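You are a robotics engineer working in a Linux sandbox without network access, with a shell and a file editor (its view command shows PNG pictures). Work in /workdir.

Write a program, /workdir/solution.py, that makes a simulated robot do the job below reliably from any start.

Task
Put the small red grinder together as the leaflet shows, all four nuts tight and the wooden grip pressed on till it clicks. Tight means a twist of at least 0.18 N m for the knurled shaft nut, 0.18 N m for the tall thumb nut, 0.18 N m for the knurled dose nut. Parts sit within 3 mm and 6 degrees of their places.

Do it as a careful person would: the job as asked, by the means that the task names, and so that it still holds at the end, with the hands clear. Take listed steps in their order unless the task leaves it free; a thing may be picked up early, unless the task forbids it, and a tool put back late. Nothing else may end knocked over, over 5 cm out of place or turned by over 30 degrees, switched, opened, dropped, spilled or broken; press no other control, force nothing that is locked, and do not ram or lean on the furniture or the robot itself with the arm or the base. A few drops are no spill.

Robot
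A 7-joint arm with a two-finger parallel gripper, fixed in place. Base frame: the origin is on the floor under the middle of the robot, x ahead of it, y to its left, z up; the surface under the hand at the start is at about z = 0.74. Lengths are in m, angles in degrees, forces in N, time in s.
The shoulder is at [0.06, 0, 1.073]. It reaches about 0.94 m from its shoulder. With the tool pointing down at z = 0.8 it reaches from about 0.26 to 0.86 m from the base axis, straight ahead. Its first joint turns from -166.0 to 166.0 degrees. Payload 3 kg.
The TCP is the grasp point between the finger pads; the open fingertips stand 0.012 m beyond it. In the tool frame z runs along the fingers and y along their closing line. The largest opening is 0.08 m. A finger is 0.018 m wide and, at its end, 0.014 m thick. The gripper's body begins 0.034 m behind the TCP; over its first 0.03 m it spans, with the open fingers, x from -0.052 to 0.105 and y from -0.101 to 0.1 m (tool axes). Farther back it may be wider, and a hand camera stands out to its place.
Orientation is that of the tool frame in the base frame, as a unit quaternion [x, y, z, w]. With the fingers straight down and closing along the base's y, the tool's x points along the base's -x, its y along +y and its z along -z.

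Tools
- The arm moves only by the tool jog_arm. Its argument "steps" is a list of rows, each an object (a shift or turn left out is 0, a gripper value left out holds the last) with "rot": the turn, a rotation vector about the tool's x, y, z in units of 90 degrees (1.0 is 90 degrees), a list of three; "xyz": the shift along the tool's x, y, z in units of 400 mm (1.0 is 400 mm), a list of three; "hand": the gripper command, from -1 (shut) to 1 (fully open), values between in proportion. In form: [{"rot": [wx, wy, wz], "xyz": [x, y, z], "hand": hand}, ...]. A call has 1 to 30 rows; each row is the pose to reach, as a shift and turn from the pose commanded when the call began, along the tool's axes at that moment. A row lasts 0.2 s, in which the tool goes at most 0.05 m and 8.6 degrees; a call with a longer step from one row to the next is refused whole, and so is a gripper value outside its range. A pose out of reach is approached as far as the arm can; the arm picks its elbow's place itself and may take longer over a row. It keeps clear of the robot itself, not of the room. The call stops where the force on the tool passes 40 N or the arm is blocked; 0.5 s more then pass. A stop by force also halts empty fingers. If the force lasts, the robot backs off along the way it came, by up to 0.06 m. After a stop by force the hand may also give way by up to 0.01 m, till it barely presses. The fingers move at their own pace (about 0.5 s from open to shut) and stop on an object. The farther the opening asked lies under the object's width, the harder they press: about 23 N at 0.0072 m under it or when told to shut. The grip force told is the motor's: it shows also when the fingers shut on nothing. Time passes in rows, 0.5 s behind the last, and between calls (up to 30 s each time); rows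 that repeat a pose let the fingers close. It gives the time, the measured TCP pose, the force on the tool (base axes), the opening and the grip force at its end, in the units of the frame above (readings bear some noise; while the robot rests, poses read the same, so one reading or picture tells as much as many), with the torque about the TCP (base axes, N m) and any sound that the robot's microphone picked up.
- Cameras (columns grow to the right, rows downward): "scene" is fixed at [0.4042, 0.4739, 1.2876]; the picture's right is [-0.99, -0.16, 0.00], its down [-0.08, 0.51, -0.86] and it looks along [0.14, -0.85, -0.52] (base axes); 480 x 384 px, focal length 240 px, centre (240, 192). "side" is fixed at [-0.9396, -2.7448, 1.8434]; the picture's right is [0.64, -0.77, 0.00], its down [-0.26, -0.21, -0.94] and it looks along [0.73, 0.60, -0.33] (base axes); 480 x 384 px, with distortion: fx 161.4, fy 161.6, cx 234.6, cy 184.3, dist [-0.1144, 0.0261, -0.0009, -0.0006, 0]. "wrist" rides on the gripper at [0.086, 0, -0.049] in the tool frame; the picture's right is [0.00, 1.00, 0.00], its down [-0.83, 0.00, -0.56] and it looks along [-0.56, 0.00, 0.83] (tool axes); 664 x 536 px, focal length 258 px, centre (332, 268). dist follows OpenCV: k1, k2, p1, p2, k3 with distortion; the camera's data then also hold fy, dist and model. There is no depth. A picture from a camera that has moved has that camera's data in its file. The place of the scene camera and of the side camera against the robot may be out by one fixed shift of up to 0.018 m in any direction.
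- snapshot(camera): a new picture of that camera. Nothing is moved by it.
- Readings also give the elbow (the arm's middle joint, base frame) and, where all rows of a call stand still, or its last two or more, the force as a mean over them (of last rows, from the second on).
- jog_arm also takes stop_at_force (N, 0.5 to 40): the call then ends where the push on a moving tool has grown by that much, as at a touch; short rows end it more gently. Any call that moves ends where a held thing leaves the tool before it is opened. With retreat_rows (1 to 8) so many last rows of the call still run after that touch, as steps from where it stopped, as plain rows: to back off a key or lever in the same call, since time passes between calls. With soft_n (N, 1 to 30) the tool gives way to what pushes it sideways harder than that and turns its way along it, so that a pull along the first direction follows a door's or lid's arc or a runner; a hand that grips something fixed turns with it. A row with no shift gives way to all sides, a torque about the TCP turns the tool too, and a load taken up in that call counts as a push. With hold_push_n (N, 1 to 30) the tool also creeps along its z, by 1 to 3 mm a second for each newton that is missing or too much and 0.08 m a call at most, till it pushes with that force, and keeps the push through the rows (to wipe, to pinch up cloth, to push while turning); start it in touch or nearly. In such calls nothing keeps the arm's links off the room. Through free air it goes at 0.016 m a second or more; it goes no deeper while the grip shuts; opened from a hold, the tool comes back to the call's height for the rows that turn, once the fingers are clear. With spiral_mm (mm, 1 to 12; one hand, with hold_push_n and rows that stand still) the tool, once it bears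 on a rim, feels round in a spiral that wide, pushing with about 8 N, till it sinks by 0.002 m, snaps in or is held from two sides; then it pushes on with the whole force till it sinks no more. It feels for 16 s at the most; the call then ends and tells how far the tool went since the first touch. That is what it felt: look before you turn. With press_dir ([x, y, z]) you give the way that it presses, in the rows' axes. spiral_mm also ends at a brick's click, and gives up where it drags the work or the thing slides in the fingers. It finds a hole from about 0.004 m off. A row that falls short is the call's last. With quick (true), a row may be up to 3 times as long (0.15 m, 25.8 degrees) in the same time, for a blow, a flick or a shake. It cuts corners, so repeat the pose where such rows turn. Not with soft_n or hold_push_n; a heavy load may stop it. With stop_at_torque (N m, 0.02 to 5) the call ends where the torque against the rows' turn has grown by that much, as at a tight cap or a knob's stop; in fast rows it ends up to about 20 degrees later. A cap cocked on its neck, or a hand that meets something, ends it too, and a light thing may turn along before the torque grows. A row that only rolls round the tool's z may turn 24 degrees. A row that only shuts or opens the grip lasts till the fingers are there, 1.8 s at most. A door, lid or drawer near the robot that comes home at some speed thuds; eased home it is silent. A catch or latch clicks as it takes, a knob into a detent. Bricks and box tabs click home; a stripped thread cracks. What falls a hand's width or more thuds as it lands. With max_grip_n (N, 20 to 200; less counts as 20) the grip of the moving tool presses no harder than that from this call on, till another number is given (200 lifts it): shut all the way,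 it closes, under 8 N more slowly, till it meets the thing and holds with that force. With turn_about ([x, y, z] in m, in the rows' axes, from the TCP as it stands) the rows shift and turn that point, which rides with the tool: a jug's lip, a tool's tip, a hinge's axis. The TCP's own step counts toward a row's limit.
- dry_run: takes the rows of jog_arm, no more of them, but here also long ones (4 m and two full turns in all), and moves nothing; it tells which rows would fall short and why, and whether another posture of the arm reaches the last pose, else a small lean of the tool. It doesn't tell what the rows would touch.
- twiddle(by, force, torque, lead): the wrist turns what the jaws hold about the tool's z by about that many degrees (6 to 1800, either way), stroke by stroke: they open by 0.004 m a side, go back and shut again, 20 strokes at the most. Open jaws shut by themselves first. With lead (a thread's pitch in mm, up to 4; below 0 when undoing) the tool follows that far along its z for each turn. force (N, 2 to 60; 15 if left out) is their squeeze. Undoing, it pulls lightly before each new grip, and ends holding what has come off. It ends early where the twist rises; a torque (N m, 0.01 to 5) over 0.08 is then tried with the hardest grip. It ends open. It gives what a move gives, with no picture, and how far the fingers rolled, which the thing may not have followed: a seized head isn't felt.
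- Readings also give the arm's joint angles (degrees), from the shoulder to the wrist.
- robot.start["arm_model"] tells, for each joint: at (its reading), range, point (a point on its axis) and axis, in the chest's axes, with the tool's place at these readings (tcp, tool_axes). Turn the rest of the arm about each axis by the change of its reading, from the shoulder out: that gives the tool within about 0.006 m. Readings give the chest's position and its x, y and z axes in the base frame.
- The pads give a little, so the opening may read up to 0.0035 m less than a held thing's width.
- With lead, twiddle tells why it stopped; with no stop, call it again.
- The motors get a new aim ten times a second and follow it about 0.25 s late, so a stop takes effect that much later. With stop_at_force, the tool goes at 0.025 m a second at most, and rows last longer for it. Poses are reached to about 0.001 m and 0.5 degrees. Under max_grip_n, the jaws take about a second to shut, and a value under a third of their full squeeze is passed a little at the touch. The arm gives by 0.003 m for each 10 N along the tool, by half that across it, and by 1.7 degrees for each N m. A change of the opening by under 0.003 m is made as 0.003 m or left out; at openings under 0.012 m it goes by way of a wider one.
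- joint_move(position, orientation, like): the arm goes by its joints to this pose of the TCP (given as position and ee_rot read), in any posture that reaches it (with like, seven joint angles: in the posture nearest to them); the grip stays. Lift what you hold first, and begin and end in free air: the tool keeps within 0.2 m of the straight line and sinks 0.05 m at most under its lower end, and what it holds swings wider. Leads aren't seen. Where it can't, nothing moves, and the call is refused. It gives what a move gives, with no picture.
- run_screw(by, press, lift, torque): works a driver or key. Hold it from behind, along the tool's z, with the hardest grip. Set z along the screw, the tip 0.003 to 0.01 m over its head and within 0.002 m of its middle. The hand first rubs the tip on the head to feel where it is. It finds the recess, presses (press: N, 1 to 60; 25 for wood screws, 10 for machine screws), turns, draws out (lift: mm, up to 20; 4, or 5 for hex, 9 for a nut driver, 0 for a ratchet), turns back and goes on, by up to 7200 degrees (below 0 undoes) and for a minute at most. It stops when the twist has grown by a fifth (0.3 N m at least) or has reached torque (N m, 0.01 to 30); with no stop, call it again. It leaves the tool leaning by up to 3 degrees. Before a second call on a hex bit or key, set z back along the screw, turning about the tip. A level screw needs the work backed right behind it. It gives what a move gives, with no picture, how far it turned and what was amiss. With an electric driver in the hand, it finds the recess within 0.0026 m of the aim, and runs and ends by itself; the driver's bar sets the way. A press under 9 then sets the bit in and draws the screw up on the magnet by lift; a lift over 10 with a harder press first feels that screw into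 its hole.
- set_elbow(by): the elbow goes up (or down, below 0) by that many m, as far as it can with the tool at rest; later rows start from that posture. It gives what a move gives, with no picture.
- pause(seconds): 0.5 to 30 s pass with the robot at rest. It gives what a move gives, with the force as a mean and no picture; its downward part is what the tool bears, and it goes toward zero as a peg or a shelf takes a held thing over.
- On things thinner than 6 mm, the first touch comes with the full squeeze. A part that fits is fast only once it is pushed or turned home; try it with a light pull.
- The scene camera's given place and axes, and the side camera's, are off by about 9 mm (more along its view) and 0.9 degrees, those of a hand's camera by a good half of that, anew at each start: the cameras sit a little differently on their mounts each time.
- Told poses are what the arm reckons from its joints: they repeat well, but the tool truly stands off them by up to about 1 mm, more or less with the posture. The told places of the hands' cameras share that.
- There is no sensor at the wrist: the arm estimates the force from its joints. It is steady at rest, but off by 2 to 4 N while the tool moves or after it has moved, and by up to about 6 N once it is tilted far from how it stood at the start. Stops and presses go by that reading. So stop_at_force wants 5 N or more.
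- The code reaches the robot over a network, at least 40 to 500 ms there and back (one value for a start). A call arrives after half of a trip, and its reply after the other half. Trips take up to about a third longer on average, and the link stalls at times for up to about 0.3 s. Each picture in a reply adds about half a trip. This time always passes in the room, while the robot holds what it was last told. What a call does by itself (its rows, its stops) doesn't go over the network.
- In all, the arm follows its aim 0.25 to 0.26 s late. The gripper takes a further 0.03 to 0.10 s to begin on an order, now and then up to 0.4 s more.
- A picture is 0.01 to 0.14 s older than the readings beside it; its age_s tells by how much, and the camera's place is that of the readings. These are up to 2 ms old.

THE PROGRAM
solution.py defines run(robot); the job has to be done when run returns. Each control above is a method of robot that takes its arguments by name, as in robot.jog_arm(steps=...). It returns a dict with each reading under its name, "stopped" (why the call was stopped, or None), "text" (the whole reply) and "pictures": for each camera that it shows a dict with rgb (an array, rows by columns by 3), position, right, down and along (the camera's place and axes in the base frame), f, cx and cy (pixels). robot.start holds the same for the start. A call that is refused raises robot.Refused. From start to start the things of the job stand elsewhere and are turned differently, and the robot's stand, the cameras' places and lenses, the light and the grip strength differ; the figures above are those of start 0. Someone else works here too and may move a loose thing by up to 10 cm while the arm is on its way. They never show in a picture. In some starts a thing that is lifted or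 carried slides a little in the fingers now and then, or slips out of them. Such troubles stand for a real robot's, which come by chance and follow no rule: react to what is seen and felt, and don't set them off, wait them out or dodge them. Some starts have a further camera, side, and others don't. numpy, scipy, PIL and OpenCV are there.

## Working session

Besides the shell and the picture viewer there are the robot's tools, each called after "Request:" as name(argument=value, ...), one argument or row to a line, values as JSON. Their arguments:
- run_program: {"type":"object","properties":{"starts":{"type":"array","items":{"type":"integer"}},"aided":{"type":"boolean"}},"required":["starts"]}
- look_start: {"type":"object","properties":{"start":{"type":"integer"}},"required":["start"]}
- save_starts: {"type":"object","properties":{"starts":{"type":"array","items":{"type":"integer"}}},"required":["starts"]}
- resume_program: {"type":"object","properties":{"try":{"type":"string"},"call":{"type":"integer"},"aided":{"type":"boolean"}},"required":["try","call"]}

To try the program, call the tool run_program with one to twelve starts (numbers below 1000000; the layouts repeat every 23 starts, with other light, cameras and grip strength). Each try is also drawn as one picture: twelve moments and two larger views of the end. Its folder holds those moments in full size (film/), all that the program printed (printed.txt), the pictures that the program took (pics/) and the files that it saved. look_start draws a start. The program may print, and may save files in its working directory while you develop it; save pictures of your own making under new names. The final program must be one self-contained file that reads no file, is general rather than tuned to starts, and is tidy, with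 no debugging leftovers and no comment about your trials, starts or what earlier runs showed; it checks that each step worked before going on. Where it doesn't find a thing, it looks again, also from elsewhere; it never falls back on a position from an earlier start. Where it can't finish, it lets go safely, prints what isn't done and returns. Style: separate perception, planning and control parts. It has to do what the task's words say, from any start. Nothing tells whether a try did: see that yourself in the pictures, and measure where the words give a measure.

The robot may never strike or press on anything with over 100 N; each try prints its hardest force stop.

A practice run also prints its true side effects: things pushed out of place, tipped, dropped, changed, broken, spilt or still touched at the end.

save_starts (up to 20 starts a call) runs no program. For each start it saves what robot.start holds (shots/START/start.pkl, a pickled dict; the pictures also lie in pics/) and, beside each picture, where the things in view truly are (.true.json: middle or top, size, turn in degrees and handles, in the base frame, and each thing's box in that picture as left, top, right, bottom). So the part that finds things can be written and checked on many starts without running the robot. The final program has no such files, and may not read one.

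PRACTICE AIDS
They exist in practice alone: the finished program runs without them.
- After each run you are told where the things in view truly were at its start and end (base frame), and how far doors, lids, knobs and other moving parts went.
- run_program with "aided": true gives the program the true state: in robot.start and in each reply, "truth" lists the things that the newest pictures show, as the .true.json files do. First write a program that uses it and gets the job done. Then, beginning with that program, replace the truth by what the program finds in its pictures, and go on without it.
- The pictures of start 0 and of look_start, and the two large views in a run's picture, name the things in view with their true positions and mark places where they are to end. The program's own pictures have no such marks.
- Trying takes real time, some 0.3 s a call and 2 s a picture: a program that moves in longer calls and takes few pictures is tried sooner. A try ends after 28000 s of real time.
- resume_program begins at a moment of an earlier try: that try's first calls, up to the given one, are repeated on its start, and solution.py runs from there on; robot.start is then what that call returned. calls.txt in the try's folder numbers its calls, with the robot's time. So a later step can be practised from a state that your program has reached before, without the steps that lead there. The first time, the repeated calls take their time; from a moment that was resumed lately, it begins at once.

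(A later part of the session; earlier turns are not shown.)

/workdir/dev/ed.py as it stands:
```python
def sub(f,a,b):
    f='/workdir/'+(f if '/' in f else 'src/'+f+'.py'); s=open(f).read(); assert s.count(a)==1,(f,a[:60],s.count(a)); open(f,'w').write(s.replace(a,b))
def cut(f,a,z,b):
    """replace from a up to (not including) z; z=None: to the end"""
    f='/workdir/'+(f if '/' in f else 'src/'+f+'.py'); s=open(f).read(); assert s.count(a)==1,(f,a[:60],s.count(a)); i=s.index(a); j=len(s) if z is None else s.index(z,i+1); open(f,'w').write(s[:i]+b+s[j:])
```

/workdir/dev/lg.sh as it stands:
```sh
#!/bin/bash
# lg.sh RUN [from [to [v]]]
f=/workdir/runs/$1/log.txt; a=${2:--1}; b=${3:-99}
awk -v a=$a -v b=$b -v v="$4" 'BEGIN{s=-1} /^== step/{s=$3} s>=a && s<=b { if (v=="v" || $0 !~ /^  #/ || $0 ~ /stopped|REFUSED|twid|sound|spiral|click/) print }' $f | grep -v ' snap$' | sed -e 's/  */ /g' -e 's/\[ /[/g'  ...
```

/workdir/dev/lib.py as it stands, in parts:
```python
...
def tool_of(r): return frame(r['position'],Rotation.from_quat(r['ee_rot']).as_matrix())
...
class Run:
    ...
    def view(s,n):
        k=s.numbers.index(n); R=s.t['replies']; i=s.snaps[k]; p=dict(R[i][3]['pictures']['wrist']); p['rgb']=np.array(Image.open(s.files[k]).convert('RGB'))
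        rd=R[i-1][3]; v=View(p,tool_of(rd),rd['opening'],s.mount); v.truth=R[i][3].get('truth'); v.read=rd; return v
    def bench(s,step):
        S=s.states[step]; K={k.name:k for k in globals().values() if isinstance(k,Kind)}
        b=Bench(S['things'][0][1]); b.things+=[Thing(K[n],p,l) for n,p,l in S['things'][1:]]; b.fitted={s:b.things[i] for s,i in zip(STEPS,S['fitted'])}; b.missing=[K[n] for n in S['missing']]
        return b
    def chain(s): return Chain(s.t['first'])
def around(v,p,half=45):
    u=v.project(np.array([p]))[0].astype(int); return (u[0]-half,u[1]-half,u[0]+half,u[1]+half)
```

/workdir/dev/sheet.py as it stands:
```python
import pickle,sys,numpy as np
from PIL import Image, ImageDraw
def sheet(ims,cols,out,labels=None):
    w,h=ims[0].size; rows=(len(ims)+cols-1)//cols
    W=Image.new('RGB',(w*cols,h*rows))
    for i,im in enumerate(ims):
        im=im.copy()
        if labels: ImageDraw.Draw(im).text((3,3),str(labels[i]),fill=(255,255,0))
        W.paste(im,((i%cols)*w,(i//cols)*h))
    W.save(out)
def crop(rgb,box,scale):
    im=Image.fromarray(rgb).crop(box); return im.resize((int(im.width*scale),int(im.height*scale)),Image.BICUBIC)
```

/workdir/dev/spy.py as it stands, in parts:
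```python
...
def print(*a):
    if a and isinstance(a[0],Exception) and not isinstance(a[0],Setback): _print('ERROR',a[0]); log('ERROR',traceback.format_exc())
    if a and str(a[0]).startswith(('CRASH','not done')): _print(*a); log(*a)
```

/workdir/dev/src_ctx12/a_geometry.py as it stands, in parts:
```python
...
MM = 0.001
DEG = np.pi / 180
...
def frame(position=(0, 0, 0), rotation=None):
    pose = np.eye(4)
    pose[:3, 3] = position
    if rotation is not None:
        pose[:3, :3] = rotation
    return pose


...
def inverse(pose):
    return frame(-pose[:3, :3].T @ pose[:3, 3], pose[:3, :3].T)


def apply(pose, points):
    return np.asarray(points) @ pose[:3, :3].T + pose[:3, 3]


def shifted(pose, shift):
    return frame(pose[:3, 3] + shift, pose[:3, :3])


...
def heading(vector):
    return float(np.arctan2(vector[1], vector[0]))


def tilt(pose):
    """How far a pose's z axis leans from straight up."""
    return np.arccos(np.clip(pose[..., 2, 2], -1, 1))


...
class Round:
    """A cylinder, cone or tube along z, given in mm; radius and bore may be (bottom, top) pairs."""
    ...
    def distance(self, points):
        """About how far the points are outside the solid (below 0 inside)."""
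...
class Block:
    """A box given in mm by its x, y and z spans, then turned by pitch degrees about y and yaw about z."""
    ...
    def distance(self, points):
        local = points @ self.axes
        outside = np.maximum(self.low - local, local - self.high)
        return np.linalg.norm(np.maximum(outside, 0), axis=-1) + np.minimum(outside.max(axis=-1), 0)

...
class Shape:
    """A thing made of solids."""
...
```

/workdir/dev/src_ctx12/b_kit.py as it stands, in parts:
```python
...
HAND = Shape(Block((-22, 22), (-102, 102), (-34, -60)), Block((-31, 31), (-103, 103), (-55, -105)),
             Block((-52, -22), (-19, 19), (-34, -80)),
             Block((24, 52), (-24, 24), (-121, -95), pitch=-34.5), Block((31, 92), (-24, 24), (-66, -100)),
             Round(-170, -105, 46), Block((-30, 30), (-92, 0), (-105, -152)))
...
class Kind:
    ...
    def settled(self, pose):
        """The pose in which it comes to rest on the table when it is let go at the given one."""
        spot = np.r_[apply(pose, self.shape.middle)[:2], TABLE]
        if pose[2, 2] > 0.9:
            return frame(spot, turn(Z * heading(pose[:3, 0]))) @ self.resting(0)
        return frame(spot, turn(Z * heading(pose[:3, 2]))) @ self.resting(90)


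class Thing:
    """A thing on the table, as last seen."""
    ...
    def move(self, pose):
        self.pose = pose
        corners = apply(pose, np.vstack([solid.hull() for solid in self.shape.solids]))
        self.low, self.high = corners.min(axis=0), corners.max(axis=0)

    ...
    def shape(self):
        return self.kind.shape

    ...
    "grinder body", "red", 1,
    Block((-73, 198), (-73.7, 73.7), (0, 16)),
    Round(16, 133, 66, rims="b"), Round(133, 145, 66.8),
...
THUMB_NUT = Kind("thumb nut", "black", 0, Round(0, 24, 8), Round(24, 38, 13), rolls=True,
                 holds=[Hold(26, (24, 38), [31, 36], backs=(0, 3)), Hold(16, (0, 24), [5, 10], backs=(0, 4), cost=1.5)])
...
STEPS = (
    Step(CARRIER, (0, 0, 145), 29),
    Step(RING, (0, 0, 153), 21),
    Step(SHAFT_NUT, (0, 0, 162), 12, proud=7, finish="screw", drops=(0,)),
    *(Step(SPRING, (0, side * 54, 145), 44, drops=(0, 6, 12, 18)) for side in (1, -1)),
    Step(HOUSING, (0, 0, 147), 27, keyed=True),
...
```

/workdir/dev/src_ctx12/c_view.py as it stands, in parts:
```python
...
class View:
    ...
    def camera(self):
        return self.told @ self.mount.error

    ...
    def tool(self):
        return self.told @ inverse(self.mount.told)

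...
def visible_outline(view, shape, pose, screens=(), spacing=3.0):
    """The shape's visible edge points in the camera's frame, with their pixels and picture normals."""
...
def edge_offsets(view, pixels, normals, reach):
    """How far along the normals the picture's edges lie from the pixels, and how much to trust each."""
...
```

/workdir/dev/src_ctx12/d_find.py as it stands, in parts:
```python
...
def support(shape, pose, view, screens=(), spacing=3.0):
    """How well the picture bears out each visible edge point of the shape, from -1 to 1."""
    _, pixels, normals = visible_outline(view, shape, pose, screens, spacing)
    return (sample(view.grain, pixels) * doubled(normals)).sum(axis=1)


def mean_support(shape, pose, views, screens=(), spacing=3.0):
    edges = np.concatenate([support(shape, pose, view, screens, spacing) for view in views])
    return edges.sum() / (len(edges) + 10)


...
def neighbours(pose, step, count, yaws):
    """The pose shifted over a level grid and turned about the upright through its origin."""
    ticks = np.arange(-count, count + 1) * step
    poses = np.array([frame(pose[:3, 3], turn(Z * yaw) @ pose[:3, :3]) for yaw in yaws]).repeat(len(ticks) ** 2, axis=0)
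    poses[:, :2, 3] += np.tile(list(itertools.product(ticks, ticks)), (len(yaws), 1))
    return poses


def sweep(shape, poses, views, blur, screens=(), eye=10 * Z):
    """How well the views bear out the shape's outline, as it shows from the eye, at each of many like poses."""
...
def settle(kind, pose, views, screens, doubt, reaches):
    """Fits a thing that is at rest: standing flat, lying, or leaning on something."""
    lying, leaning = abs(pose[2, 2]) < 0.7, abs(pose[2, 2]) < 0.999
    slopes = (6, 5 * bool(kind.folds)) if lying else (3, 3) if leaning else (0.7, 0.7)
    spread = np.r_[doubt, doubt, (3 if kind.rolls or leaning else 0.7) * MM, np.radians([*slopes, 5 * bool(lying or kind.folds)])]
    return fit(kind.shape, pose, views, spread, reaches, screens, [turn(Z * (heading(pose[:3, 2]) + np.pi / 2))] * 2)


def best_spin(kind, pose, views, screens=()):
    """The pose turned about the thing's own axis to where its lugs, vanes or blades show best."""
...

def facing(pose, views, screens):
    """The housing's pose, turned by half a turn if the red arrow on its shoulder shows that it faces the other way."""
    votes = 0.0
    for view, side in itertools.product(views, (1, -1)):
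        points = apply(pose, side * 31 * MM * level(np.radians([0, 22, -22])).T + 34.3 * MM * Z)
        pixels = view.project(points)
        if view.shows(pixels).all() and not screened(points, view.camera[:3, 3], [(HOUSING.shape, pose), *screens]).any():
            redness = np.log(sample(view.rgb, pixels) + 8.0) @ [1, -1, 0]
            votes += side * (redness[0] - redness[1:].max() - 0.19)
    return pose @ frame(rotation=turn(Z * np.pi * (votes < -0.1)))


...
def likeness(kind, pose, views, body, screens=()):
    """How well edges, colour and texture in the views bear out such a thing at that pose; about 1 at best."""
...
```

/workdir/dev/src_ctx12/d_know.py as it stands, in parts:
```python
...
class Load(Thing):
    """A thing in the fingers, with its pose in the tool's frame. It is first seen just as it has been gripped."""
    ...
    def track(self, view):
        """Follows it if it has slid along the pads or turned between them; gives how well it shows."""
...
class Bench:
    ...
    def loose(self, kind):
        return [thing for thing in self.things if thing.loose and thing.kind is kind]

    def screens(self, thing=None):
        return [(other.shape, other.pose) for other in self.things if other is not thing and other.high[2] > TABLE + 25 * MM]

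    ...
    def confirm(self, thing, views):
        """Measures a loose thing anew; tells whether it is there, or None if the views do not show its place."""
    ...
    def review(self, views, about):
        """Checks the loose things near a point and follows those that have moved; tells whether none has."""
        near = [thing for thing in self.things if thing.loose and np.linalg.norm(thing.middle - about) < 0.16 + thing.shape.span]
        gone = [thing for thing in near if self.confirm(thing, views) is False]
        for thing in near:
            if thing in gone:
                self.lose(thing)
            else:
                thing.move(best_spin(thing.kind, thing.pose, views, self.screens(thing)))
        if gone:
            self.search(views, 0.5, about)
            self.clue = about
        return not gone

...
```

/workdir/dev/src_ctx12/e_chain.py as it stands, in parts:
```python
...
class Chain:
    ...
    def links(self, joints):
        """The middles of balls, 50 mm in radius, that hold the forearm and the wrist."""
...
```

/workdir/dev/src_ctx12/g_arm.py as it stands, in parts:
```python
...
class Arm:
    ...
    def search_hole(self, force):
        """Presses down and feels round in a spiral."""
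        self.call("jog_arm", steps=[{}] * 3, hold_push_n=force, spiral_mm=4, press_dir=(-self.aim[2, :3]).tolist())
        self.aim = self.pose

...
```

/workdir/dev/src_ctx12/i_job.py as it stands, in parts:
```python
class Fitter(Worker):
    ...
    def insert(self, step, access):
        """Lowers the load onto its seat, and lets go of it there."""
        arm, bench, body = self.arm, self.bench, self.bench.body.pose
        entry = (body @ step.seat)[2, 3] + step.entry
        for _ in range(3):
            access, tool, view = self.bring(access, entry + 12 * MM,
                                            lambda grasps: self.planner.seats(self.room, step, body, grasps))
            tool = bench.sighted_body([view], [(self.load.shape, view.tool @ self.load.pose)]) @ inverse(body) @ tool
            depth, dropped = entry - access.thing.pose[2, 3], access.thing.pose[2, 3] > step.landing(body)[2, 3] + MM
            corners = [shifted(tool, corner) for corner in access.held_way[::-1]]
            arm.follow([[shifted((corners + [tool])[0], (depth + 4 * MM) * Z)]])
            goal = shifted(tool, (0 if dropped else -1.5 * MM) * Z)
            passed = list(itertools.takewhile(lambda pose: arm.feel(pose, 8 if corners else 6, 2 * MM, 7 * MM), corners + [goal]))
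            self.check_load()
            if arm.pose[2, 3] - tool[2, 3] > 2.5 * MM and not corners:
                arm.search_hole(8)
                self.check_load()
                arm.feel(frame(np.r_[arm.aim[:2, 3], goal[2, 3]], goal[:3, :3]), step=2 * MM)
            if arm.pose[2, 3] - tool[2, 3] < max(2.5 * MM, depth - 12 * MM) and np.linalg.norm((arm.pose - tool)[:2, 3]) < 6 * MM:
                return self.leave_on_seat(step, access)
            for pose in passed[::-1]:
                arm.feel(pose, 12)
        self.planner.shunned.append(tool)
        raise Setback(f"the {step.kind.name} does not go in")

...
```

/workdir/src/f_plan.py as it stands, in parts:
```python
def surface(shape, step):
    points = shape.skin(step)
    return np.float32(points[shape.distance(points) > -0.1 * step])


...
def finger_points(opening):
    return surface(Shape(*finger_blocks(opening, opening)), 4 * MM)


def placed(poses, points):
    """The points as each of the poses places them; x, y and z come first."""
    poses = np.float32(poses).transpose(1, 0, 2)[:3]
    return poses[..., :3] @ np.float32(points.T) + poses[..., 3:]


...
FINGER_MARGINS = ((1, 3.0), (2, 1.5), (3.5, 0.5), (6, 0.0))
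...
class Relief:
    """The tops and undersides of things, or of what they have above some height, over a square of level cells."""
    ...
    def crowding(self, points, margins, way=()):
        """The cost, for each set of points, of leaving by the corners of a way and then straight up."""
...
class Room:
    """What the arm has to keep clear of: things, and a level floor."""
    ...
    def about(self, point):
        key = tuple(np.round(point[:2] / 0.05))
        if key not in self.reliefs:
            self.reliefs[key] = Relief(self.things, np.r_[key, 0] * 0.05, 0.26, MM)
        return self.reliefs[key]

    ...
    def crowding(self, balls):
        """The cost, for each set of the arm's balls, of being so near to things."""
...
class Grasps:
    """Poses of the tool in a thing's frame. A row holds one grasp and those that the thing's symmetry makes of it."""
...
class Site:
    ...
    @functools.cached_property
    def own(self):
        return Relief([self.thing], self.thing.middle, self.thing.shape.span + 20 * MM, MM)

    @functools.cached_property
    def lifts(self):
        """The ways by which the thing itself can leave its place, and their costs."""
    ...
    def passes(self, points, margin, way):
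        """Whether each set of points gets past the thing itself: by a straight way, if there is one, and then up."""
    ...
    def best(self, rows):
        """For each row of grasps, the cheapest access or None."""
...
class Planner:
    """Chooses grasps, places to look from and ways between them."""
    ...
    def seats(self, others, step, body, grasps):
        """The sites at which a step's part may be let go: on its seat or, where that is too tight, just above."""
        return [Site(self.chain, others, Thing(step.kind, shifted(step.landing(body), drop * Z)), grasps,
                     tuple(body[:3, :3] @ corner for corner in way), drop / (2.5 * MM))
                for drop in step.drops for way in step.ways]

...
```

```bash
cd /workdir && W=230 dev/lg.sh 028_start147 10 10 | head -30; echo; W=230 dev/lg.sh 028_start152 14 14 | head -30
```

```text
== step 10 sweeper (call 460) 321MB
 plan 6s sweeper ASIDE 8.2 [c6.6 lean20 w22 o35 t0 at[-70.8 97.3 6.5] q[-39 53 52 121 -38 44 -104]] -> [c0.5 lean20 w22 o35 t0 at[96. -320. 6.] q[71 46 -10 109 -9 7 35]]
 confirm sweeper True s0.69 n3 d[-0. 0.1 -0.] r[0.1 0. -0.] TRUTH off[-0.2 0.2 0.] tilt0 yaw-439
 #487 [9, 6.0] t1450 [-71.8 97.7 25.6] l20 F[-0.9 -2. 3.2] o34.9 g0 q[-33 46 46 123 -27 40 -111] stopped in row 8 (force)
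 #488 [3, 6.0] t1451 [-71.8 97.7 25.6] l20 F[-1.2 -1.1 2.1] o34.9 g0 q[-33 46 46 123 -27 40 -111] stopped in row 2 (force)
 SETBACK something is in the way to the sweeper
 posture [-35 10 49 139 -13 35 -56] planned [14 6 0 139 0 35 -65] crowding [0. 0.]
 plan 7s sweeper ASIDE 11.2 [c9.6 lean20 w22 o35 t0 at[-70.5 97.4 6.] q[-39 53 51 121 -38 44 -104]] -> [c0.5 lean20 w22 o35 t0 at[96. -316. 6.] q[72 45 -10 110 -9 7 34]]
 confirm sweeper True s0.69 n3 d[0. 0.1 -0.] r[0. -0. -0.] TRUTH off[-0.1 0.2 -0.3] tilt0 yaw-439
 #518 [9, 6.0] t1512 [-72.3 97.7 25.1] l21 F[0.4 0.6 3.7] o34.9 g0 q[-34 47 47 122 -28 41 -111] stopped in row 9 (force)
 #519 [3, 6.0] t1513 [-72.4 97.6 25.1] l21 F[0.3 0.1 3.1] o34.9 g0 q[-34 47 47 122 -28 41 -111] stopped in row 2 (force)
 SETBACK something is in the way to the sweeper
 posture [-36 10 50 139 -13 36 -56] planned [14 6 0 139 0 35 -65] crowding [0. 0.]
 plan 4s large lid ASIDE 0.2 [c0.2 lean4 w16 o29 t1 at[-3.9 190.3 14.7] q[13 22 -2 146 -3 16 -16]] -> [c0.0 lean5 w16 o29 t0 at[72. -332. 15.] q[62 52 -1 86 -4 45 -46]]
 confirm large lid True s1.07 n3 d[-0.5 -0. 0.4] r[-0.2 0. -0.] TRUTH off[0.5 0.5 0.2] tilt0 yaw-271
 #548 [13, 6.0] t1576 [-4.5 189.7 23.6] l5 F[2. -1.2 3.7] o28.8 g0 q[6 22 4 146 -11 18 -10] stopped in row 13 (force)
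 grip large lid s0.68 n277 o16.7 d[-0.4 -0. -0.1] r[0. -0. 0.] TRUTH off[0.7 0.8 0.2] tilt0 yaw-271
 track s0.88 TRUTH off[-0.2 0.3 -0.3] tilt0 yaw-191
 #559 [14, 5] t1598 [71.5 -332.3 24.1] l5 F[1.1 -2. 1.7] o16.5 g43 q[47 53 18 86 -24 48 -35] stopped in row 14 (force)
 plan 6s sweeper ASIDE 6.5 [c4.2 lean40 w22 o35 t0 at[-70.8 97.3 6.4] q[2 39 9 114 35 56 31]] -> [c2.2 lean40 w22 o35 t0 at[-64. 212. 6.] q[14 41 -3 107 -11 70 -11]]
 confirm sweeper True s0.77 n3 d[0. -0.2 -0.4] r[-0.1 -0.1 -0.1] TRUTH off[0.2 0.5 -0.4] tilt0 yaw-439
 grip sweeper s0.78 n435 o20.9 d[-0.1 0.1 -0.1] r[-5.3 -0.1 6.3] TRUTH off[0.3 0.4 -0.4] tilt0 yaw-447
 posture [12 37 1 110 -18 71 -14] planned [14 41 -3 107 -11 70 -11] crowding [2.7 0.4]
 track s0.85 TRUTH off[-0. -0.2 -0.7] tilt0 yaw-360
 track s0.93 TRUTH off[0.5 0.6 -0.8] tilt1 yaw-90
 #598 [14, 5] t1683 [30.2 225.5 17.1] l40 F[-1. -1.8 3.] o20.9 g43 q[-1 28 -2 136 38 52 15] stopped in row 14 (force)
 plan 2s sweeper direct 2.8 [c0.6 lean20 w22 o35 t0 at[32.4 223.3 6.2] q[14 22 -4 144 -16 32 -16]] -> [c1.2 lean20 w22 o35 t0 at[112. -0. 140.] q[46 -2 0 152 -34 38 -55]]
 confirm sweeper True s0.80 n3 d[-0. 0. 0.1] r[0.1 -0.2 -0.] TRUTH off[0.1 -0.2 -0.4] tilt0 yaw-450
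 grip sweeper s0.74 n436 o20.7 d[0. 0. 0.1] r[0.1 0. -0.3] TRUTH off[0.1 -0.4 -0.2] tilt0 yaw-450
 track s0.76 TRUTH off[0.5 -0.2 0.1] tilt0 yaw-360

== step 14 small lid (call 647) 310MB
 plan 1s small lid direct 0.3 [c0.1 lean10 w16 o29 t0 at[8.6 201.9 15.1] q[21 51 4 90 8 32 -53]] -> [c0.1 lean10 w16 o29 t0 at[112. 0. 187.] q[39 11 1 128 10 33 -43]]
 confirm small lid True s0.88 n3 d[0. 0.1 -0.1] r[0.1 -0.1 -0.] TRUTH off[-0.1 0.1 -0.1] tilt0 yaw11
 grip small lid s0.70 n333 o16.5 d[-0.1 0. -0.1] r[-0.1 -0. 0.] TRUTH off[0. 0.1 -0.2] tilt0 yaw11
 track s0.69 SLID d[-1.3 -0.2 -0.8] r[0.4 -3. -0.1] TRUTH off[-0.4 -0.2 -0.8] tilt3 yaw18
 SETBACK the small lid cannot be placed as it is held
 track s0.77 TRUTH off[0.5 -0.1 -1.] tilt5 yaw-7
 #676 [14, 5] t2125 [180.8 320.5 26.] l11 F[-1.3 1. 2.1] o16.5 g38 q[-2 39 11 114 9 21 -52] stopped in row 14 (force)
 plan 1s small lid direct 0.0 [c0.0 lean0 w16 o29 t0 at[179.4 319.8 15.2] q[10 40 0 110 0 29 -40]] -> [c0.0 lean0 w16 o29 t0 at[112. 0. 187.] q[41 14 0 122 0 44 -44]]
 confirm small lid True s0.89 n3 d[-0. -0.1 0.] r[-0.1 -0.1 -0.] TRUTH off[-0.4 0.5 -0.3] tilt0 yaw-7
 grip small lid s0.69 n287 o16.5 d[-0.2 0. -0.1] r[-0.1 -0. 0.] TRUTH off[-0.2 0.4 -0.4] tilt0 yaw-7
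 track s0.84 TRUTH off[-0.2 0.4 -0.6] tilt0 yaw28
 inspect small lid s0.69 d[0.6 0.2 -0.4] r[-0.1 0.3 -0.] TRUTH off[-0.8 -0.4 0.4] tilt0 yaw28
```

```bash
cd /workdir && W=400 dev/lg.sh 028_start147 10 10 v | sed -n 8,24p; cat > dev/t_hit.py <<'E'
from lib import *
run,step,n=sys.argv[1],int(sys.argv[2]),int(sys.argv[3])
R=Run(run); b=R.bench(step); C=R.chain()
rep=[r for r in R.t['replies'] if r[0]==n][0][3]; print(rep['text'])
T=tool_of(rep); q=np.radians(rep['joint angles'])
for name,pts in (('hand',apply(T,surface(HAND,2*MM))),('fingers',apply(T,finger_points(round(rep['opening'],3)))),('balls',C.links(q[None])[0])):
    for t in b.things:
        d=t.shape.distance(apply(inverse(t.pose),pts)); i=d.argmin()
        if d[i]<(0.08 if name=='balls' else 0.02): print(name,i,t.kind.name,round(d[i]*1000,1),'tool',apply(inverse(T),pts[i])*1000,'body',apply(inverse(R.body),pts[i])*1000)
E
python3 dev/t_hit.py 028_start147 10 487
```

```text
 #472 [2] t1422 [-63.3 150.6 162.1] l0 F[1.3 -0.2 0.8] o34.9 g0 q[21 6 -6 139 1 35 -66]
 #475 [18] t1428 [-121.8 76.6 162.9] l0 F[0. -1.4 0.9] o34.9 g0 q[13 17 7 123 -3 40 -177]
 #478 [1] h35 t1432 [-121.7 76.8 162.6] l0 F[-0.5 -1.2 0.6] o34.9 g0 q[13 17 7 123 -3 40 -177]
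 #479 [12] t1435 [-71.8 98.5 191.7] l20 F[-0.8 -1.6 -0.6] o34.9 g0 q[10 12 5 124 18 58 -138]
 #480 join[] t1436 [-72.1 98.3 191.7] l20 F[0.4 -3.6 0.1] o34.9 g0 q[-10 13 26 124 13 57 -134]
 #481 join[] t1438 [-72.3 98.2 192.1] l20 F[1.2 0. 2.4] o34.9 g0 q[-31 17 48 124 5 56 -128]
 #482 join[] t1439 [-72.1 98. 191.7] l20 F[0.1 -1.4 1.6] o34.9 g0 q[-50 29 68 124 -12 57 -116]
 #483 [28, 8] t1445 [-71.7 98.4 51.6] l20 F[0.7 -2.7 1.8] o34.9 g0 q[-36 43 49 124 -25 43 -112]
 confirm sweeper True s0.69 n3 d[-0. 0.1 -0.] r[0.1 0. -0.] TRUTH off[-0.2 0.2 0.] tilt0 yaw-439
 #486 [1] t1448 [-71.8 97.8 43.8] l20 F[0.7 -0.1 1.9] o34.9 g0 q[-35 44 48 123 -25 42 -112]
 #487 [9, 6.0] t1450 [-71.8 97.7 25.6] l20 F[-0.9 -2. 3.2] o34.9 g0 q[-33 46 46 123 -27 40 -111] stopped in row 8 (force)
 #488 [3, 6.0] t1451 [-71.8 97.7 25.6] l20 F[-1.2 -1.1 2.1] o34.9 g0 q[-33 46 46 123 -27 40 -111] stopped in row 2 (force)
 SETBACK something is in the way to the sweeper
 #489 [1] h35 t1452 [-71.9 97.6 25.6] l20 F[-1. -0.9 2.] o34.9 g0 q[-33 46 46 123 -27 40 -111]
 #490 [7, 12] t1454 [-71.5 98.6 51.8] l20 F[0.7 0.8 1.2] o34.9 g0 q[-36 43 49 124 -25 42 -112]
 #491 [16] t1459 [-63.1 151.1 171.6] l0 F[0.1 -0.6 -1.2] o34.9 g0 q[-37 8 50 139 -10 36 -58]
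 #492 [1] t1460 [-62.6 150.3 162.4] l0 F[0.1 -0.9 2.2] o34.9 g0 q[-35 10 49 139 -13 35 -56]
time: 1449.8
position: [0.546, 0.1728, 0.7656]
ee_rot: [0.929, -0.327, -0.164, -0.06]
force: [-0.9, -2.0, 3.2]
ft_torque: [0.14, 0.02, 0.17]
opening: 0.0349
grasp_force: 0.2
joint angles: [-33.2, 46.2, 46.0, 122.7, -26.8, 40.0, -111.1]
elbow: [0.317, -0.0968, 1.2499]
joints allow a turn about the tool's z of: [280.0, -120.0]
chest position: [0.0, -0.0001, 1.073]
chest axes: [[1.0, 0.0, 0.0], [0.0, 1.0, 0.0], [0.0, 0.0, 1.0]]
stopped in row 8: the force on the tool changed by as much as was asked; the commanded pose now lies on the row's line, as far along as the tool got
hand 16731 grinder body 15.0 tool [-52. -19. -34.] body [-54.598  59.784  75.485]
fingers 542 grinder body 2.6 tool [ -9. -21.  12.] body [-75.143  73.434  17.514]
fingers 85 sweeper 6.3 tool [ 5.4 17.5 12. ] body [-61.556 111.89   12.401]
balls 4 thumb nut 69.0 tool [-113.67    50.577 -206.981] body [-11.708 115.572 258.828]
```

```bash
cd /workdir && W=200 dev/lg.sh 028_start152 14 14 v | sed -n 6,24p; cat > dev/t_held.py <<'E'
from lib import *
run,step=sys.argv[1],int(sys.argv[2])
R=Run(run); b=R.bench(step); P=Planner(R.chain()); S=STEPS[step]
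n,name,pose,got=[l for l in R.t['loads'] if l[0]>R.states[step]['n']][0]
L=Load(S.kind,pose,R.view(n)); v=R.view(R.numbers[R.numbers.index(n)+1]); print(L.track(v),inverse(L.pose)[:3,3]*1000)
room=Room([t for t in b.things if not(t.loose and t.kind is S.kind)])
for s in P.seats(room,S,R.body,Grasps(S.kind,[(inverse(L.pose),L.opening+MM,0.)])):
    tools=s.tools[0]; near=room.about(s.thing.middle)
    print(s.costs.min(),[(o,s.passes(placed(tools,finger_points(o)),1,()).sum(),np.isfinite(near.crowding(placed(tools,finger_points(o)),FINGER_MARGINS)).sum()) for o in (.0305,.0265,.023)],s.best([0])[0] is not None)
    print(S.kind.shape.distance(apply(inverse(L.pose),finger_points(.03))).min()*1000)
E
python3 dev/t_held.py 028_start152 14
```

```text
 #655 [1] h29 t2077 [-14.2 242.5 150.] l0 F[2.3 1.4 -0.5] o29.0 g0 q[6 51 26 72 -23 62 -126]
 #656 [13] t2081 [9.5 202.1 148.9] l11 F[-0.2 0.5 -1.8] o29.0 g0 q[11 39 15 94 -3 41 -45]
 #657 [17, 8] t2085 [9.2 202.4 68.5] l11 F[1.3 0.9 2.] o29.0 g0 q[12 47 14 93 -4 34 -45]
 confirm small lid True s0.88 n3 d[0. 0.1 -0.1] r[0.1 -0.1 -0.] TRUTH off[-0.1 0.1 -0.1] tilt0 yaw11
 #660 [1] t2088 [8.5 201.7 60.2] l10 F[-1.7 1.1 -0.8] o29.0 g0 q[12 48 14 92 -5 35 -45]
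 #661 [13, 6.0] t2092 [9.1 202.2 24.] l10 F[0.1 0.7 -0.4] o29.0 g0 q[13 52 13 90 -5 32 -45]
 #662 [1] h0 t2093 [9.1 202.2 24.1] l10 F[0.5 1. -0.3] o16.5 g38 q[13 52 13 90 -5 32 -45]
 grip small lid s0.70 n333 o16.5 d[-0.1 0. -0.1] r[-0.1 -0. 0.] TRUTH off[0. 0.1 -0.2] tilt0 yaw11
 #665 [7, 12] t2097 [8.8 202.1 49.3] l10 F[-0.8 1.7 -4.2] o16.5 g38 q[13 49 14 91 -5 34 -45]
 #666 [15] t2101 [112.7 1.2 222.3] l10 F[2.1 1.1 -0.7] o16.5 g38 q[16 9 24 127 3 36 -38]
 #667 [1] t2102 [112.9 0.5 214.2] l10 F[-1. 0.8 -0.1] o16.5 g38 q[16 10 24 128 3 34 -37]
 track s0.69 SLID d[-1.3 -0.2 -0.8] r[0.4 -3. -0.1] TRUTH off[-0.4 -0.2 -0.8] tilt3 yaw18
 SETBACK the small lid cannot be placed as it is held
 #672 [15] t2115 [180.7 320.7 139.7] l11 F[0.9 2.5 -2.6] o16.5 g38 q[-4 25 13 117 8 33 -50]
 #673 [18, 8] t2119 [180.7 320.8 50.3] l11 F[-0.5 0.9 0.1] o16.5 g38 q[-2 36 11 116 9 24 -52]
 track s0.77 TRUTH off[0.5 -0.1 -1.] tilt5 yaw-7
 #676 [14, 5] t2125 [180.8 320.5 26.] l11 F[-1.3 1. 2.1] o16.5 g38 q[-2 39 11 114 9 21 -52] stopped in row 14 (force)
 #677 [1] h31 t2126 [180.8 320.4 26.] l11 F[0.1 0.7 1.5] o30.7 g0 q[-2 39 11 115 9 21 -52]
 #678 [16, 12] t2131 [192.8 324.4 84.6] l11 F[1.3 1.9 -1.6] o30.7 g0 q[-4 31 12 118 9 26 -52]
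0.6934672093540725 [-0.131 -0.442 22.959]
0.05469550636070256 [(0.0305, np.int64(0), np.int64(36)), (0.0265, np.int64(0), np.int64(36)), (0.023, np.int64(0), np.int64(36))] False
0.8015521472412839
1.6546955063607027 [(0.0305, np.int64(0), np.int64(36)), (0.0265, np.int64(0), np.int64(36)), (0.023, np.int64(0), np.int64(36))] False
0.8015521472412839
3.2546955063607026 [(0.0305, np.int64(0), np.int64(36)), (0.0265, np.int64(0), np.int64(36)), (0.023, np.int64(0), np.int64(36))] False
0.8015521472412839
```

```bash
cd /workdir && python3 - <<'E'
import sys; sys.path.insert(0,'dev')
from ed import *
sub('f_plan','''    def own(self):
        return Relief([self.thing], self.thing.middle, self.thing.shape.span + 20 * MM, MM)
''','''    def own(self):
        """The thing's own relief. One that is held may have slid against the fingertips, which does not hinder them."""
        pose = self.thing.pose if self.held_way is None else shifted(self.thing.pose, -2.5 * MM * Z)
        return Relief([Thing(self.thing.kind, pose)], self.thing.middle, self.thing.shape.span + 20 * MM, MM)
''')
sub('b_kit','Block((-73, 198), (-73.7, 73.7), (0, 16))','Block((-73.7, 198), (-73.7, 73.7), (0, 16))')
sub('i_job','''            if arm.pose[2, 3] - tool[2, 3] > 2.5 * MM and not corners:
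                arm.search_hole(8)
''','''            if arm.pose[2, 3] - tool[2, 3] > 2.5 * MM and not corners:
                tool[2, 3] = max(tool[2, 3], arm.pose[2, 3] - depth)  # it bears on the rim, however it was thought to be held
                arm.search_hole(8)
''')
E
python3 dev/t_held.py 028_start152 14; W=200 dev/lg.sh 028_start141 7 7 v | sed -n 20,50p | cut -c1-120; grep -n "snap" runs/028_start141/log.txt | awk '{print $2}' | tr '\n' ' ' | cut -c300-700
```

```text
0.6934672093540725 [-0.131 -0.442 22.959]
0.05469550636070256 [(0.0305, np.int64(36), np.int64(36)), (0.0265, np.int64(36), np.int64(36)), (0.023, np.int64(36), np.int64(36))] True
0.8015521472412839
1.6546955063607027 [(0.0305, np.int64(36), np.int64(36)), (0.0265, np.int64(36), np.int64(36)), (0.023, np.int64(36), np.int64(36))] True
0.8015521472412839
3.2546955063607026 [(0.0305, np.int64(36), np.int64(36)), (0.0265, np.int64(36), np.int64(36)), (0.023, np.int64(36), np.int64(36))] True
0.8015521472412839
 #401 [17] t1155 [87.6 -279.3 58.] l1 F[-1. -1.7 -0.9] o37.9 g41 q[32 42 12 101 -12 39 -56]
 #402 [4, 8] t1157 [87.5 -279.7 40.8] l0 F[-0.8 -2. -0.1] o37.9 g41 q[32 44 12 101 -12 37 -56]
 track s0.82 TRUTH off[-1.3 0.2 -0.9] tilt90 yaw-34
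 #405 [14, 5] t1162 [87.2 -280.5 16.7] l0 F[-1.6 -2.3 3.4] o37.9 g42 q[33 47 11 99 -13 35 -55]
 #406 [1] h51 t1163 [87.3 -280.5 16.6] l0 F[-0.9 -1. -1.2] o50.9 g0 q[33 47 11 100 -13 35 -55]
 #407 [11, 12] t1166 [87.4 -280. 56.9] l0 F[-1.1 -0.3 0.2] o50.9 g0 q[32 42 12 101 -13 38 -55]
 #408 [7] t1169 [81.8 -230. 153.3] l1 F[-1.1 -1.1 -1.5] o50.9 g0 q[27 27 14 109 -8 45 -56]
 #411 [18] t1175 [54.1 -311.8 154.5] l1 F[-1.3 -2.3 -0.4] o50.9 g0 q[17 44 33 88 -28 57 -161]
 #412 set_[0.02] t1176 [54.5 -312. 154.7] l1 F[-1.4 -0.5 -0.7] o50.9 g0 q[30 39 16 89 -14 54 -169]
 confirm thumb nut True s0.37 n2 d[3.3 2. -1.4] r[-0.4 1.4 0.4] TRUTH off[-0.1 -3.8 -1.] tilt79 yaw168
 plan 2s thumb nut direct 6.7 [c0.3 lean14 w26 o39 t89 at[84.6 -281.8 12.] q[50 43 -6 111 -8 15 37]] -> [c6.4 lean75 w26
 #415 [1] h39 t1181 [54.5 -311.9 154.6] l1 F[-1.2 -0.6 -0.8] o38.9 g0 q[30 39 16 89 -14 54 -169]
 #416 [30] t1188 [96.6 -277.7 144.4] l13 F[-1.3 -1.4 -0.3] o38.9 g0 q[71 30 -26 115 13 27 21]
 #417 [17, 8] t1192 [96.8 -278.2 64.6] l13 F[-1. -0.2 -0.3] o38.9 g0 q[66 39 -21 113 16 19 19]
 confirm thumb nut True s0.43 n1 d[0.6 3.1 -4.5] r[-0.6 1.6 4.6] TRUTH off[1. -2.1 2.9] tilt79 yaw168
 confirm thumb nut True s0.49 n3 d[-1.2 -0.4 0.7] r[0.2 -0.5 -2.7] TRUTH off[-0.5 -1.6 2.3] tilt79 yaw168
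 #420 [1] t1194 [96.9 -279.8 55.6] l12 F[-2.2 -1.1 -1.6] o38.9 g0 q[64 40 -19 112 17 20 17]
 #421 [15, 6.0] t1198 [97.3 -279.5 13.4] l12 F[-2.3 0.3 1.2] o38.9 g0 q[62 45 -16 110 18 17 16]
 #422 [1] h0 t1199 [97.5 -279.3 13.5] l12 F[-2.5 -0.6 2.3] o24.0 g41 q[62 45 -16 110 18 17 16]
 grip thumb nut s0.08 n93 o24.0 d[-0.5 -0.1 -0.7] r[-0. 0. -0.] TRUTH off[-1.1 -1. 1.5] tilt80 yaw176
 #425 [7, 12] t1202 [97.2 -279.6 37.7] l12 F[-1.4 -0.6 0.] o24.0 g41 q[63 42 -18 111 17 19 17]
 #426 [20] t1208 [0. -59. 250.3] l75 F[-1.8 -0.9 2.4] o24.0 g41 q[64 50 -36 79 -34 101 -55]
 #427 [1] t1209 [0.2 -58.5 233.8] l75 F[-1.6 -0.9 3.] o24.0 g41 q[63 51 -35 80 -34 100 -53]
 track s0.51 TRUTH off[0.2 -0.9 -0.3] tilt8 yaw204
 #430 [1] t1212 [-0.9 -57.8 224.8] l75 F[-1.3 -0.8 2.6] o24.0 g41 q[63 52 -34 79 -34 100 -53]
 #431 [8, 6] t1214 [-0.3 -58. 215.1] l75 F[-1.9 -1. 3.4] o23.5 g41 q[63 53 -34 79 -33 100 -52] stopped in row 8 (force)
 #432 [3, 6] t1215 [-0.4 -58.2 215.1] l75 F[-1.6 -0.8 3.8] o23.5 g41 q[62 53 -34 79 -33 100 -53] stopped in row 3 (force
 #433 [3, 8, 4] t1220 [0.4 -57.6 215.] l75 F[-0.9 -1.6 2.9] o23.5 g41 q[62 53 -34 80 -34 99 -52] the tool went since the
 #434 [3, 6.0] t1221 [0.2 -57.8 215.] l75 F[-1.2 -1.7 3.3] o23.5 g41 q[62 53 -34 79 -34 100 -52] stopped in row 3 (force
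 #435 [3, 6.0] t1222 [0.1 -57.6 214.9] l75 F[-1.3 -1.7 3.1] o23.5 g42 q[62 53 -34 79 -34 100 -52] stopped in row 3 (forc
 #436 [2, 12] t1224 [-0.1 -57.9 214.9] l75 F[-2. -1.5 3.3] o23.5 g41 q[62 53 -34 79 -34 100 -52] stopped in row 2 (force
5 #280 #290 #293 #296 #299 #304 #309 #314 #321 #324 #328 #332 #337 #342 #347 #355 #358 #368 #371 #374 #378 #382 #385 #388 #394 #399 #404 #410 #414 #419 #424 #429 #442 #455 #470 #476 #479 #484 #489 #494 #501 #504 #514 #517 #520 #524 #530 #535 #542 #551 #554 #558 #561 #566 #571 #576 #584 #587 #590 #593 #598 #603 #608 #616 #619 #623 #626 #631 #636 #641 #648 #651 #662 #665 #669 #673 #678 #683 #688 #696
```

```bash
cd /workdir && python3 - <<'E'
import sys; sys.path.insert(0,'dev')
from ed import *
sub('i_job','''                tool[2, 3] = max(tool[2, 3], arm.pose[2, 3] - depth)  # it bears on the rim, however it was thought to be held
''','''                tool[2, 3] += np.clip(arm.pose[2, 3] - tool[2, 3] - depth, 0, 6 * MM)  # the rim tells how far the load stands out
''')
E
cat > dev/t_ly.py <<'E'
from lib import *
R=Run('028_start141'); vs=[R.view(n) for n in (410,414,419,424)]
t=[t for t in vs[0].truth if 'thumb' in t['name'] and t['centre'][2]<.8][0]; print(t)
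sheet([crop(v.rgb,around(v,np.array(t['centre']),55),4) for v in vs],4,'v/a.png')
E
python3 dev/t_ly.py
```

```text
{'name': 'tall thumb nut', 'centre': [0.54, 0.456, 0.751], 'size': [0.026, 0.026, 0.038], 'yaw': 78.0, 'tilt': 79, 'foot_top_z': [0.731, 0.771]}
```

View /workdir/v/a.png

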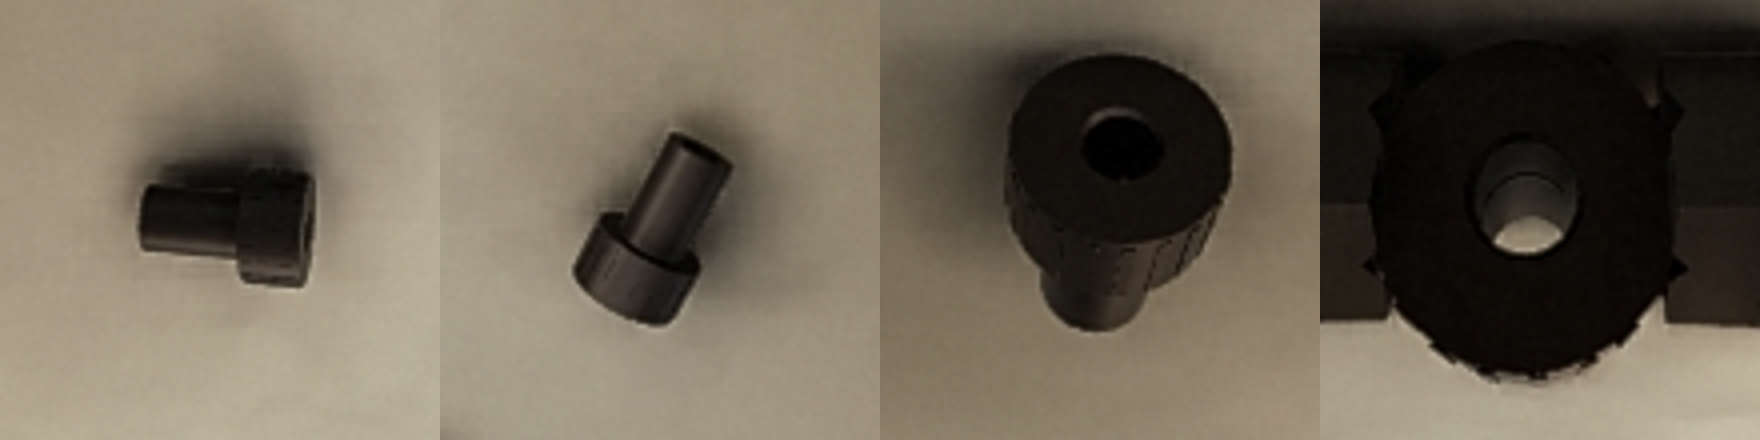

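```bash
cd /workdir && python3 - <<'E'
import sys; sys.path.insert(0,'dev')
from ed import *
sub('d_find','''def facing(pose, views, screens):''','''def best_lie(kind, pose, views, screens):
    """The pose of a lying thing, looked for more widely, since it may have rolled a little."""
    if abs(pose[2, 2]) > 0.7 or len(views) < 2:
        return pose
    middle = frame(apply(pose, kind.shape.middle))
    guesses = neighbours(middle, 1.5 * MM, 5, np.arange(-30, 31, 6) * DEG) @ inverse(middle) @ pose
    rolled = settle(kind, guesses[sweep(kind.shape, guesses, views, 1.5 * MM, screens).argmax()], views, screens, 2 * MM, (4, 3, 2, 1.5))
    gain = mean_support(kind.shape, rolled, views, screens) - mean_support(kind.shape, pose, views, screens)
    return rolled if gain > 0.08 else pose


def facing(pose, views, screens):''')
sub('d_know','''                thing.move(best_spin(thing.kind, thing.pose, views, self.screens(thing)))
''','''                for better in (best_spin, best_lie):
                    thing.move(better(thing.kind, thing.pose, views, self.screens(thing)))
''')
E
cat > dev/t_ly.py <<'E'
from lib import *
R=Run('028_start141'); vs=[R.view(n) for n in (410,414,419,424)]; b=R.bench(7)
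t=[t for t in vs[0].truth if 'thumb' in t['name'] and t['centre'][2]<.8][0]
th=b.loose(THUMB_NUT)[0]
n,name,pose,got=[l for l in R.t['loads'] if l[0]>371][0]
T=tool_of([r for r in R.t['replies'] if r[0]==405][0][3])
th.move(THUMB_NUT.settled(T@got))
def rep(tag): print(tag,(th.middle-t['centre'])*1000,tilt(th.pose)/DEG,heading(th.pose[:3,2])/DEG,mean_support(th.shape,th.pose,vs[:2]))
rep('put'); b.confirm(th,vs[:2]); rep('conf'); t0=time.time(); th.move(best_lie(th.kind,th.pose,vs[:2],b.screens(th))); rep('lie'); print(time.time()-t0); b.confirm(th,vs[:3]); rep('3')
E
python3 dev/t_ly.py; sed -n 95,178p src/a_geometry.py
```

```text
put [-2.993 -5.061  2.   ] 90.0 -163.45489093904015 0.09952912866476708
conf [-1.005 -0.377 -1.08 ] 84.85405344945568 -166.85130578285208 0.5322840222940906
lie [-0.707  0.105 -0.152] 78.93784724307577 -168.38052865193595 0.6485921061812029
0.05450105667114258
3 [-0.654  0.272 -0.048] 78.92323764730698 -168.03479992134993 0.6463969327262717

def line_points(start, end, step):
    count = int(np.clip(np.linalg.norm(end - start) / step, 1, 40))
    share = (np.arange(count)[:, None] + 0.5) / count
    return start + share * (end - start), np.tile(unit(end - start), (count, 1))


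class Round:
    """A cylinder, cone or tube along z, given in mm; radius and bore may be (bottom, top) pairs."""

    def __init__(self, z0, z1, radius, bore=0.0, at=(0, 0), gap=0.0, rims="bt"):
        self.z = np.array([z0, z1]) * MM
        self.radius = np.ones(2) * radius * MM
        self.bore = np.ones(2) * bore * MM
        self.at = np.array([at[0], at[1], 0.0]) * MM
        self.gap = gap * DEG
        self.rims = rims

    def circle(self, radius, z, step):
        count = int(np.clip(2 * np.pi * radius / step, 10, 90))
        angle = self.gap + (np.arange(count) + 0.5) * 2 * (np.pi - self.gap) / count
        cos, sin = np.cos(angle), np.sin(angle)
        return self.at + np.c_[radius * cos, radius * sin, 0 * cos + z], np.c_[-sin, cos, 0 * cos]

    def outline(self, eye, step):
        """Points and directions of the edges that may show from the eye."""
        found = [self.circle(radii[end], self.z[end], step) for end in (0, 1) if "bt"[end] in self.rims
                 for radii in (self.radius, self.bore) if radii[end] > 0]
        eye = eye - self.at
        slope = (self.radius[1] - self.radius[0]) / (self.z[1] - self.z[0])
        cosine = (self.radius[0] + slope * (eye[2] - self.z[0])) / (np.hypot(eye[0], eye[1]) + 1e-9)
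        if abs(cosine) < 0.95 and self.z[1] - self.z[0] > 2.5 * MM:
            for side in (-1, 1):
                angle = heading(eye) + side * np.arccos(cosine)
                if abs(wrap(angle)) >= self.gap:
                    ends = self.at + self.radius[:, None] * level(angle) + self.z[:, None] * Z
                    found.append(line_points(ends[0], ends[1], step))
        return found

    def distance(self, points):
        """About how far the points are outside the solid (below 0 inside)."""
        local = points - self.at
        rho = np.hypot(local[..., 0], local[..., 1])
        share = np.clip((local[..., 2] - self.z[0]) / (self.z[1] - self.z[0]), 0, 1)
        across = rho - (self.radius[0] + share * (self.radius[1] - self.radius[0]))
        if self.bore.any():
            across = np.maximum(across, self.bore[0] + share * (self.bore[1] - self.bore[0]) - rho)
        if self.gap:
            across = np.maximum(across, rho * (self.gap - np.abs(np.arctan2(local[..., 1], local[..., 0]))))
        along = np.maximum(self.z[0] - local[..., 2], local[..., 2] - self.z[1])
        return np.where((across > 0) & (along > 0), np.hypot(across, along), np.maximum(across, along))

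    def skin(self, step):
        """Points all over the surface."""
        corners = np.array([[self.bore[0], self.z[0]], [self.radius[0], self.z[0]],
                            [self.radius[1], self.z[1]], [self.bore[1], self.z[1]], [self.bore[0], self.z[0]]])
        rings = []
        for start, end in zip(corners, corners[1:]):
            for radius, z in np.linspace(start, end, int(np.linalg.norm(end - start) / step) + 2)[:-1]:
                angle = np.linspace(self.gap, 2 * np.pi - self.gap, int(2 * np.pi * radius / step) + 2)
                rings.append(np.c_[radius * np.cos(angle), radius * np.sin(angle), 0 * angle + z])
        return self.at + np.vstack(rings)

    def hull(self):
        angle = np.linspace(0, 2 * np.pi, 24, endpoint=False)
        return self.at + np.vstack([np.c_[radius * np.cos(angle), radius * np.sin(angle), 0 * angle + z]
                                    for radius, z in zip(self.radius, self.z)])

    def bounds(self):
        reach = self.radius.max()
        return self.at + [-reach, -reach, self.z[0]], self.at + [reach, reach, self.z[1]]

    def hides(self, points, eye):
        enter, leave = box_crossing(points, eye, *self.bounds())
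        hidden = np.zeros(len(points), bool)
        near = np.flatnonzero(enter < leave)
        if len(near):
            count = 40 if self.bore.any() else 12
            share = enter[near, None] + (leave - enter)[near, None] * np.linspace(0.02, 0.98, count)
            samples = points[near, None] + share[..., None] * (eye - points[near, None])
            hidden[near] = (self.distance(samples) < -0.15 * MM).any(axis=1)
        return hidden
```

```bash
cd /workdir && cat > dev/t_bore.py <<'E'
from lib import *
res={}
for run in sys.argv[1:]:
    R=Run(run)
    for n,name,pose,got in R.t['loads']:
        if name!='thumb nut': continue
        k=R.numbers.index(n); vs=[R.view(m) for m in R.numbers[k-3:k+1]]
        P=vs[3].tool@got
        P=settle(THUMB_NUT,P,vs[:3],(),2*MM,(5,4,3,2,1.5))
        row=[]
        for z,rim in ((38,'t'),(-0.05,'b')):
          for r in (3.9,4.2,4.5,4.8):
            sh=Shape(Round(z,z+.05,r,rims=rim)); e=np.concatenate([support(sh,P,v,[(THUMB_NUT.shape,P)],1.5) for v in vs[:3]]); row.append(e.mean() if len(e) else np.nan)
        res[run,n]=row
print(np.nanmean(list(res.values()),axis=0))
E
python3 dev/t_bore.py 028_start138 028_start139 028_start140 028_start141 028_start142 028_start143 028_start145
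```

```text
[0.47  0.492 0.506 0.525 0.635 0.663 0.682 0.686]
```

```bash
cd /workdir && cat > dev/t_bore.py <<'E'
from lib import *
offs=[];E=[]
plain=THUMB_NUT.shape
bored=Shape(*plain.solids,Round(-0.05,0,4.5,rims='b'),Round(38,38.05,4.5,rims='t'))
for run in sys.argv[1:]:
    R=Run(run)
    for n,name,pose,got in R.t['loads']:
        if name!='thumb nut': continue
        k=R.numbers.index(n); vs=[R.view(m) for m in R.numbers[k-3:k+1]]
        P0=vs[3].tool@got; row=[]
        tr=[t for v in vs[:3] for t in v.truth if 'thumb' in t['name'] and np.linalg.norm(t['centre']-apply(P0,plain.middle))<.01]
        if not tr: continue
        for sh in (plain,bored):
            THUMB_NUT.shape=sh
            P=settle(THUMB_NUT,P0,vs[:3],(),2*MM,(5,4,3,2,1.5))
            row+=[tilt(P)/DEG-tr[0].get('tilt',0),np.linalg.norm(apply(P,sh.middle)-tr[0]['centre'])*1000,likeness(THUMB_NUT,P,vs[:3],R.body)]
        E.append(row)
        for v in vs[:3]:
            _,px,nm=visible_outline(v,Shape(bored.solids[-1]),P,[(plain,P)],1.5)
            if len(px)>20:
                o,w=edge_offsets(v,px,nm,2); c=px.mean(0); s=np.sign(((px-c)*nm).sum(1)); offs.append(np.average(o*s,weights=w+1e-6)*np.linalg.norm(v.camera[:3,3]-P[:3,3])/v.focal*1000)
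print(np.round(offs,2)); print(np.round(E,2)); print(np.abs(E).mean(0))
E
python3 dev/t_bore.py 028_start138 028_start139 028_start140 028_start141 028_start142 028_start143 028_start145 028_start146 028_start147 028_start148
```

```text
[-0.44 -0.14 -0.18 -0.39 -0.1  -0.35 -0.21 -0.16  0.23 -0.27 -0.54  0.45 -0.79 -0.21  0.61 -0.18 -0.75 -0.08  0.45 -0.64 -0.09 -0.15 -0.92 -0.27 -0.05  0.15
 -0.57 -0.16 -0.25 -0.24 -0.3  -0.09  0.31 -0.33  0.01]
[[ 0.45  0.6   0.92  0.26  0.59  0.91]
 [-0.15  0.35  0.76 -0.15  0.35  0.76]
 [-0.69  0.77  0.88 -0.67  0.74  0.88]
 [-0.92  0.88  0.93 -0.77  0.89  0.93]
 [-0.06  1.23  0.95  0.04  1.24  0.92]
 [-0.2   0.48  1.02 -0.15  0.52  1.01]
 [-0.26  1.61  0.93 -0.26  1.62  0.91]
 [-0.34  1.7   0.99 -0.11  1.65  0.99]
 [-0.18  1.58  0.75 -0.07  1.57  0.78]
 [-0.57  0.42  0.86 -0.5   0.48  0.86]
 [-0.77  1.07  0.8  -0.81  1.07  0.8 ]
 [-0.    0.71  0.91  2.19  1.07  0.72]
 [ 0.28  0.63  0.92  0.21  0.7   0.89]
 [-0.08  1.01  0.88 -0.12  0.93  0.84]
 [-0.24  0.97  0.87 -0.41  0.86  0.86]
 [-0.22  1.12  0.88 -0.24  1.05  0.85]
 [-0.49  0.84  0.99 -0.44  0.85  1.01]
 [-0.83  1.3   0.91 -0.95  1.36  0.9 ]
 [-1.86  1.06  0.84 -1.93  1.03  0.83]
 [-0.35  1.24  0.83 -0.24  1.18  0.82]
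 [-2.38  1.91  0.91 -2.56  1.88  0.89]
 [-0.21  0.99  0.73 -0.82  0.95  0.77]
 [-0.64  0.71  1.02 -0.48  0.74  1.  ]
 [ 0.23  0.5   1.01  0.16  0.52  0.98]
 [-0.21  0.9   0.94 -0.04  0.91  0.92]
 [-0.48  0.35  1.02 -0.47  0.39  1.01]
 [-0.15  0.96  0.86 -0.07  0.94  0.86]
 [-0.11  0.6   0.9  -0.17  0.6   0.89]
 [-0.6   1.1   1.02 -0.63  1.1   1.  ]
 [-0.24  0.98  0.87 -0.2   1.    0.86]
 [-0.58  0.56  0.98 -0.33  0.54  0.96]
 [ 0.02  0.6   1.07 -0.02  0.6   1.04]]
[0.463 0.929 0.912 0.514 0.934 0.895]
```

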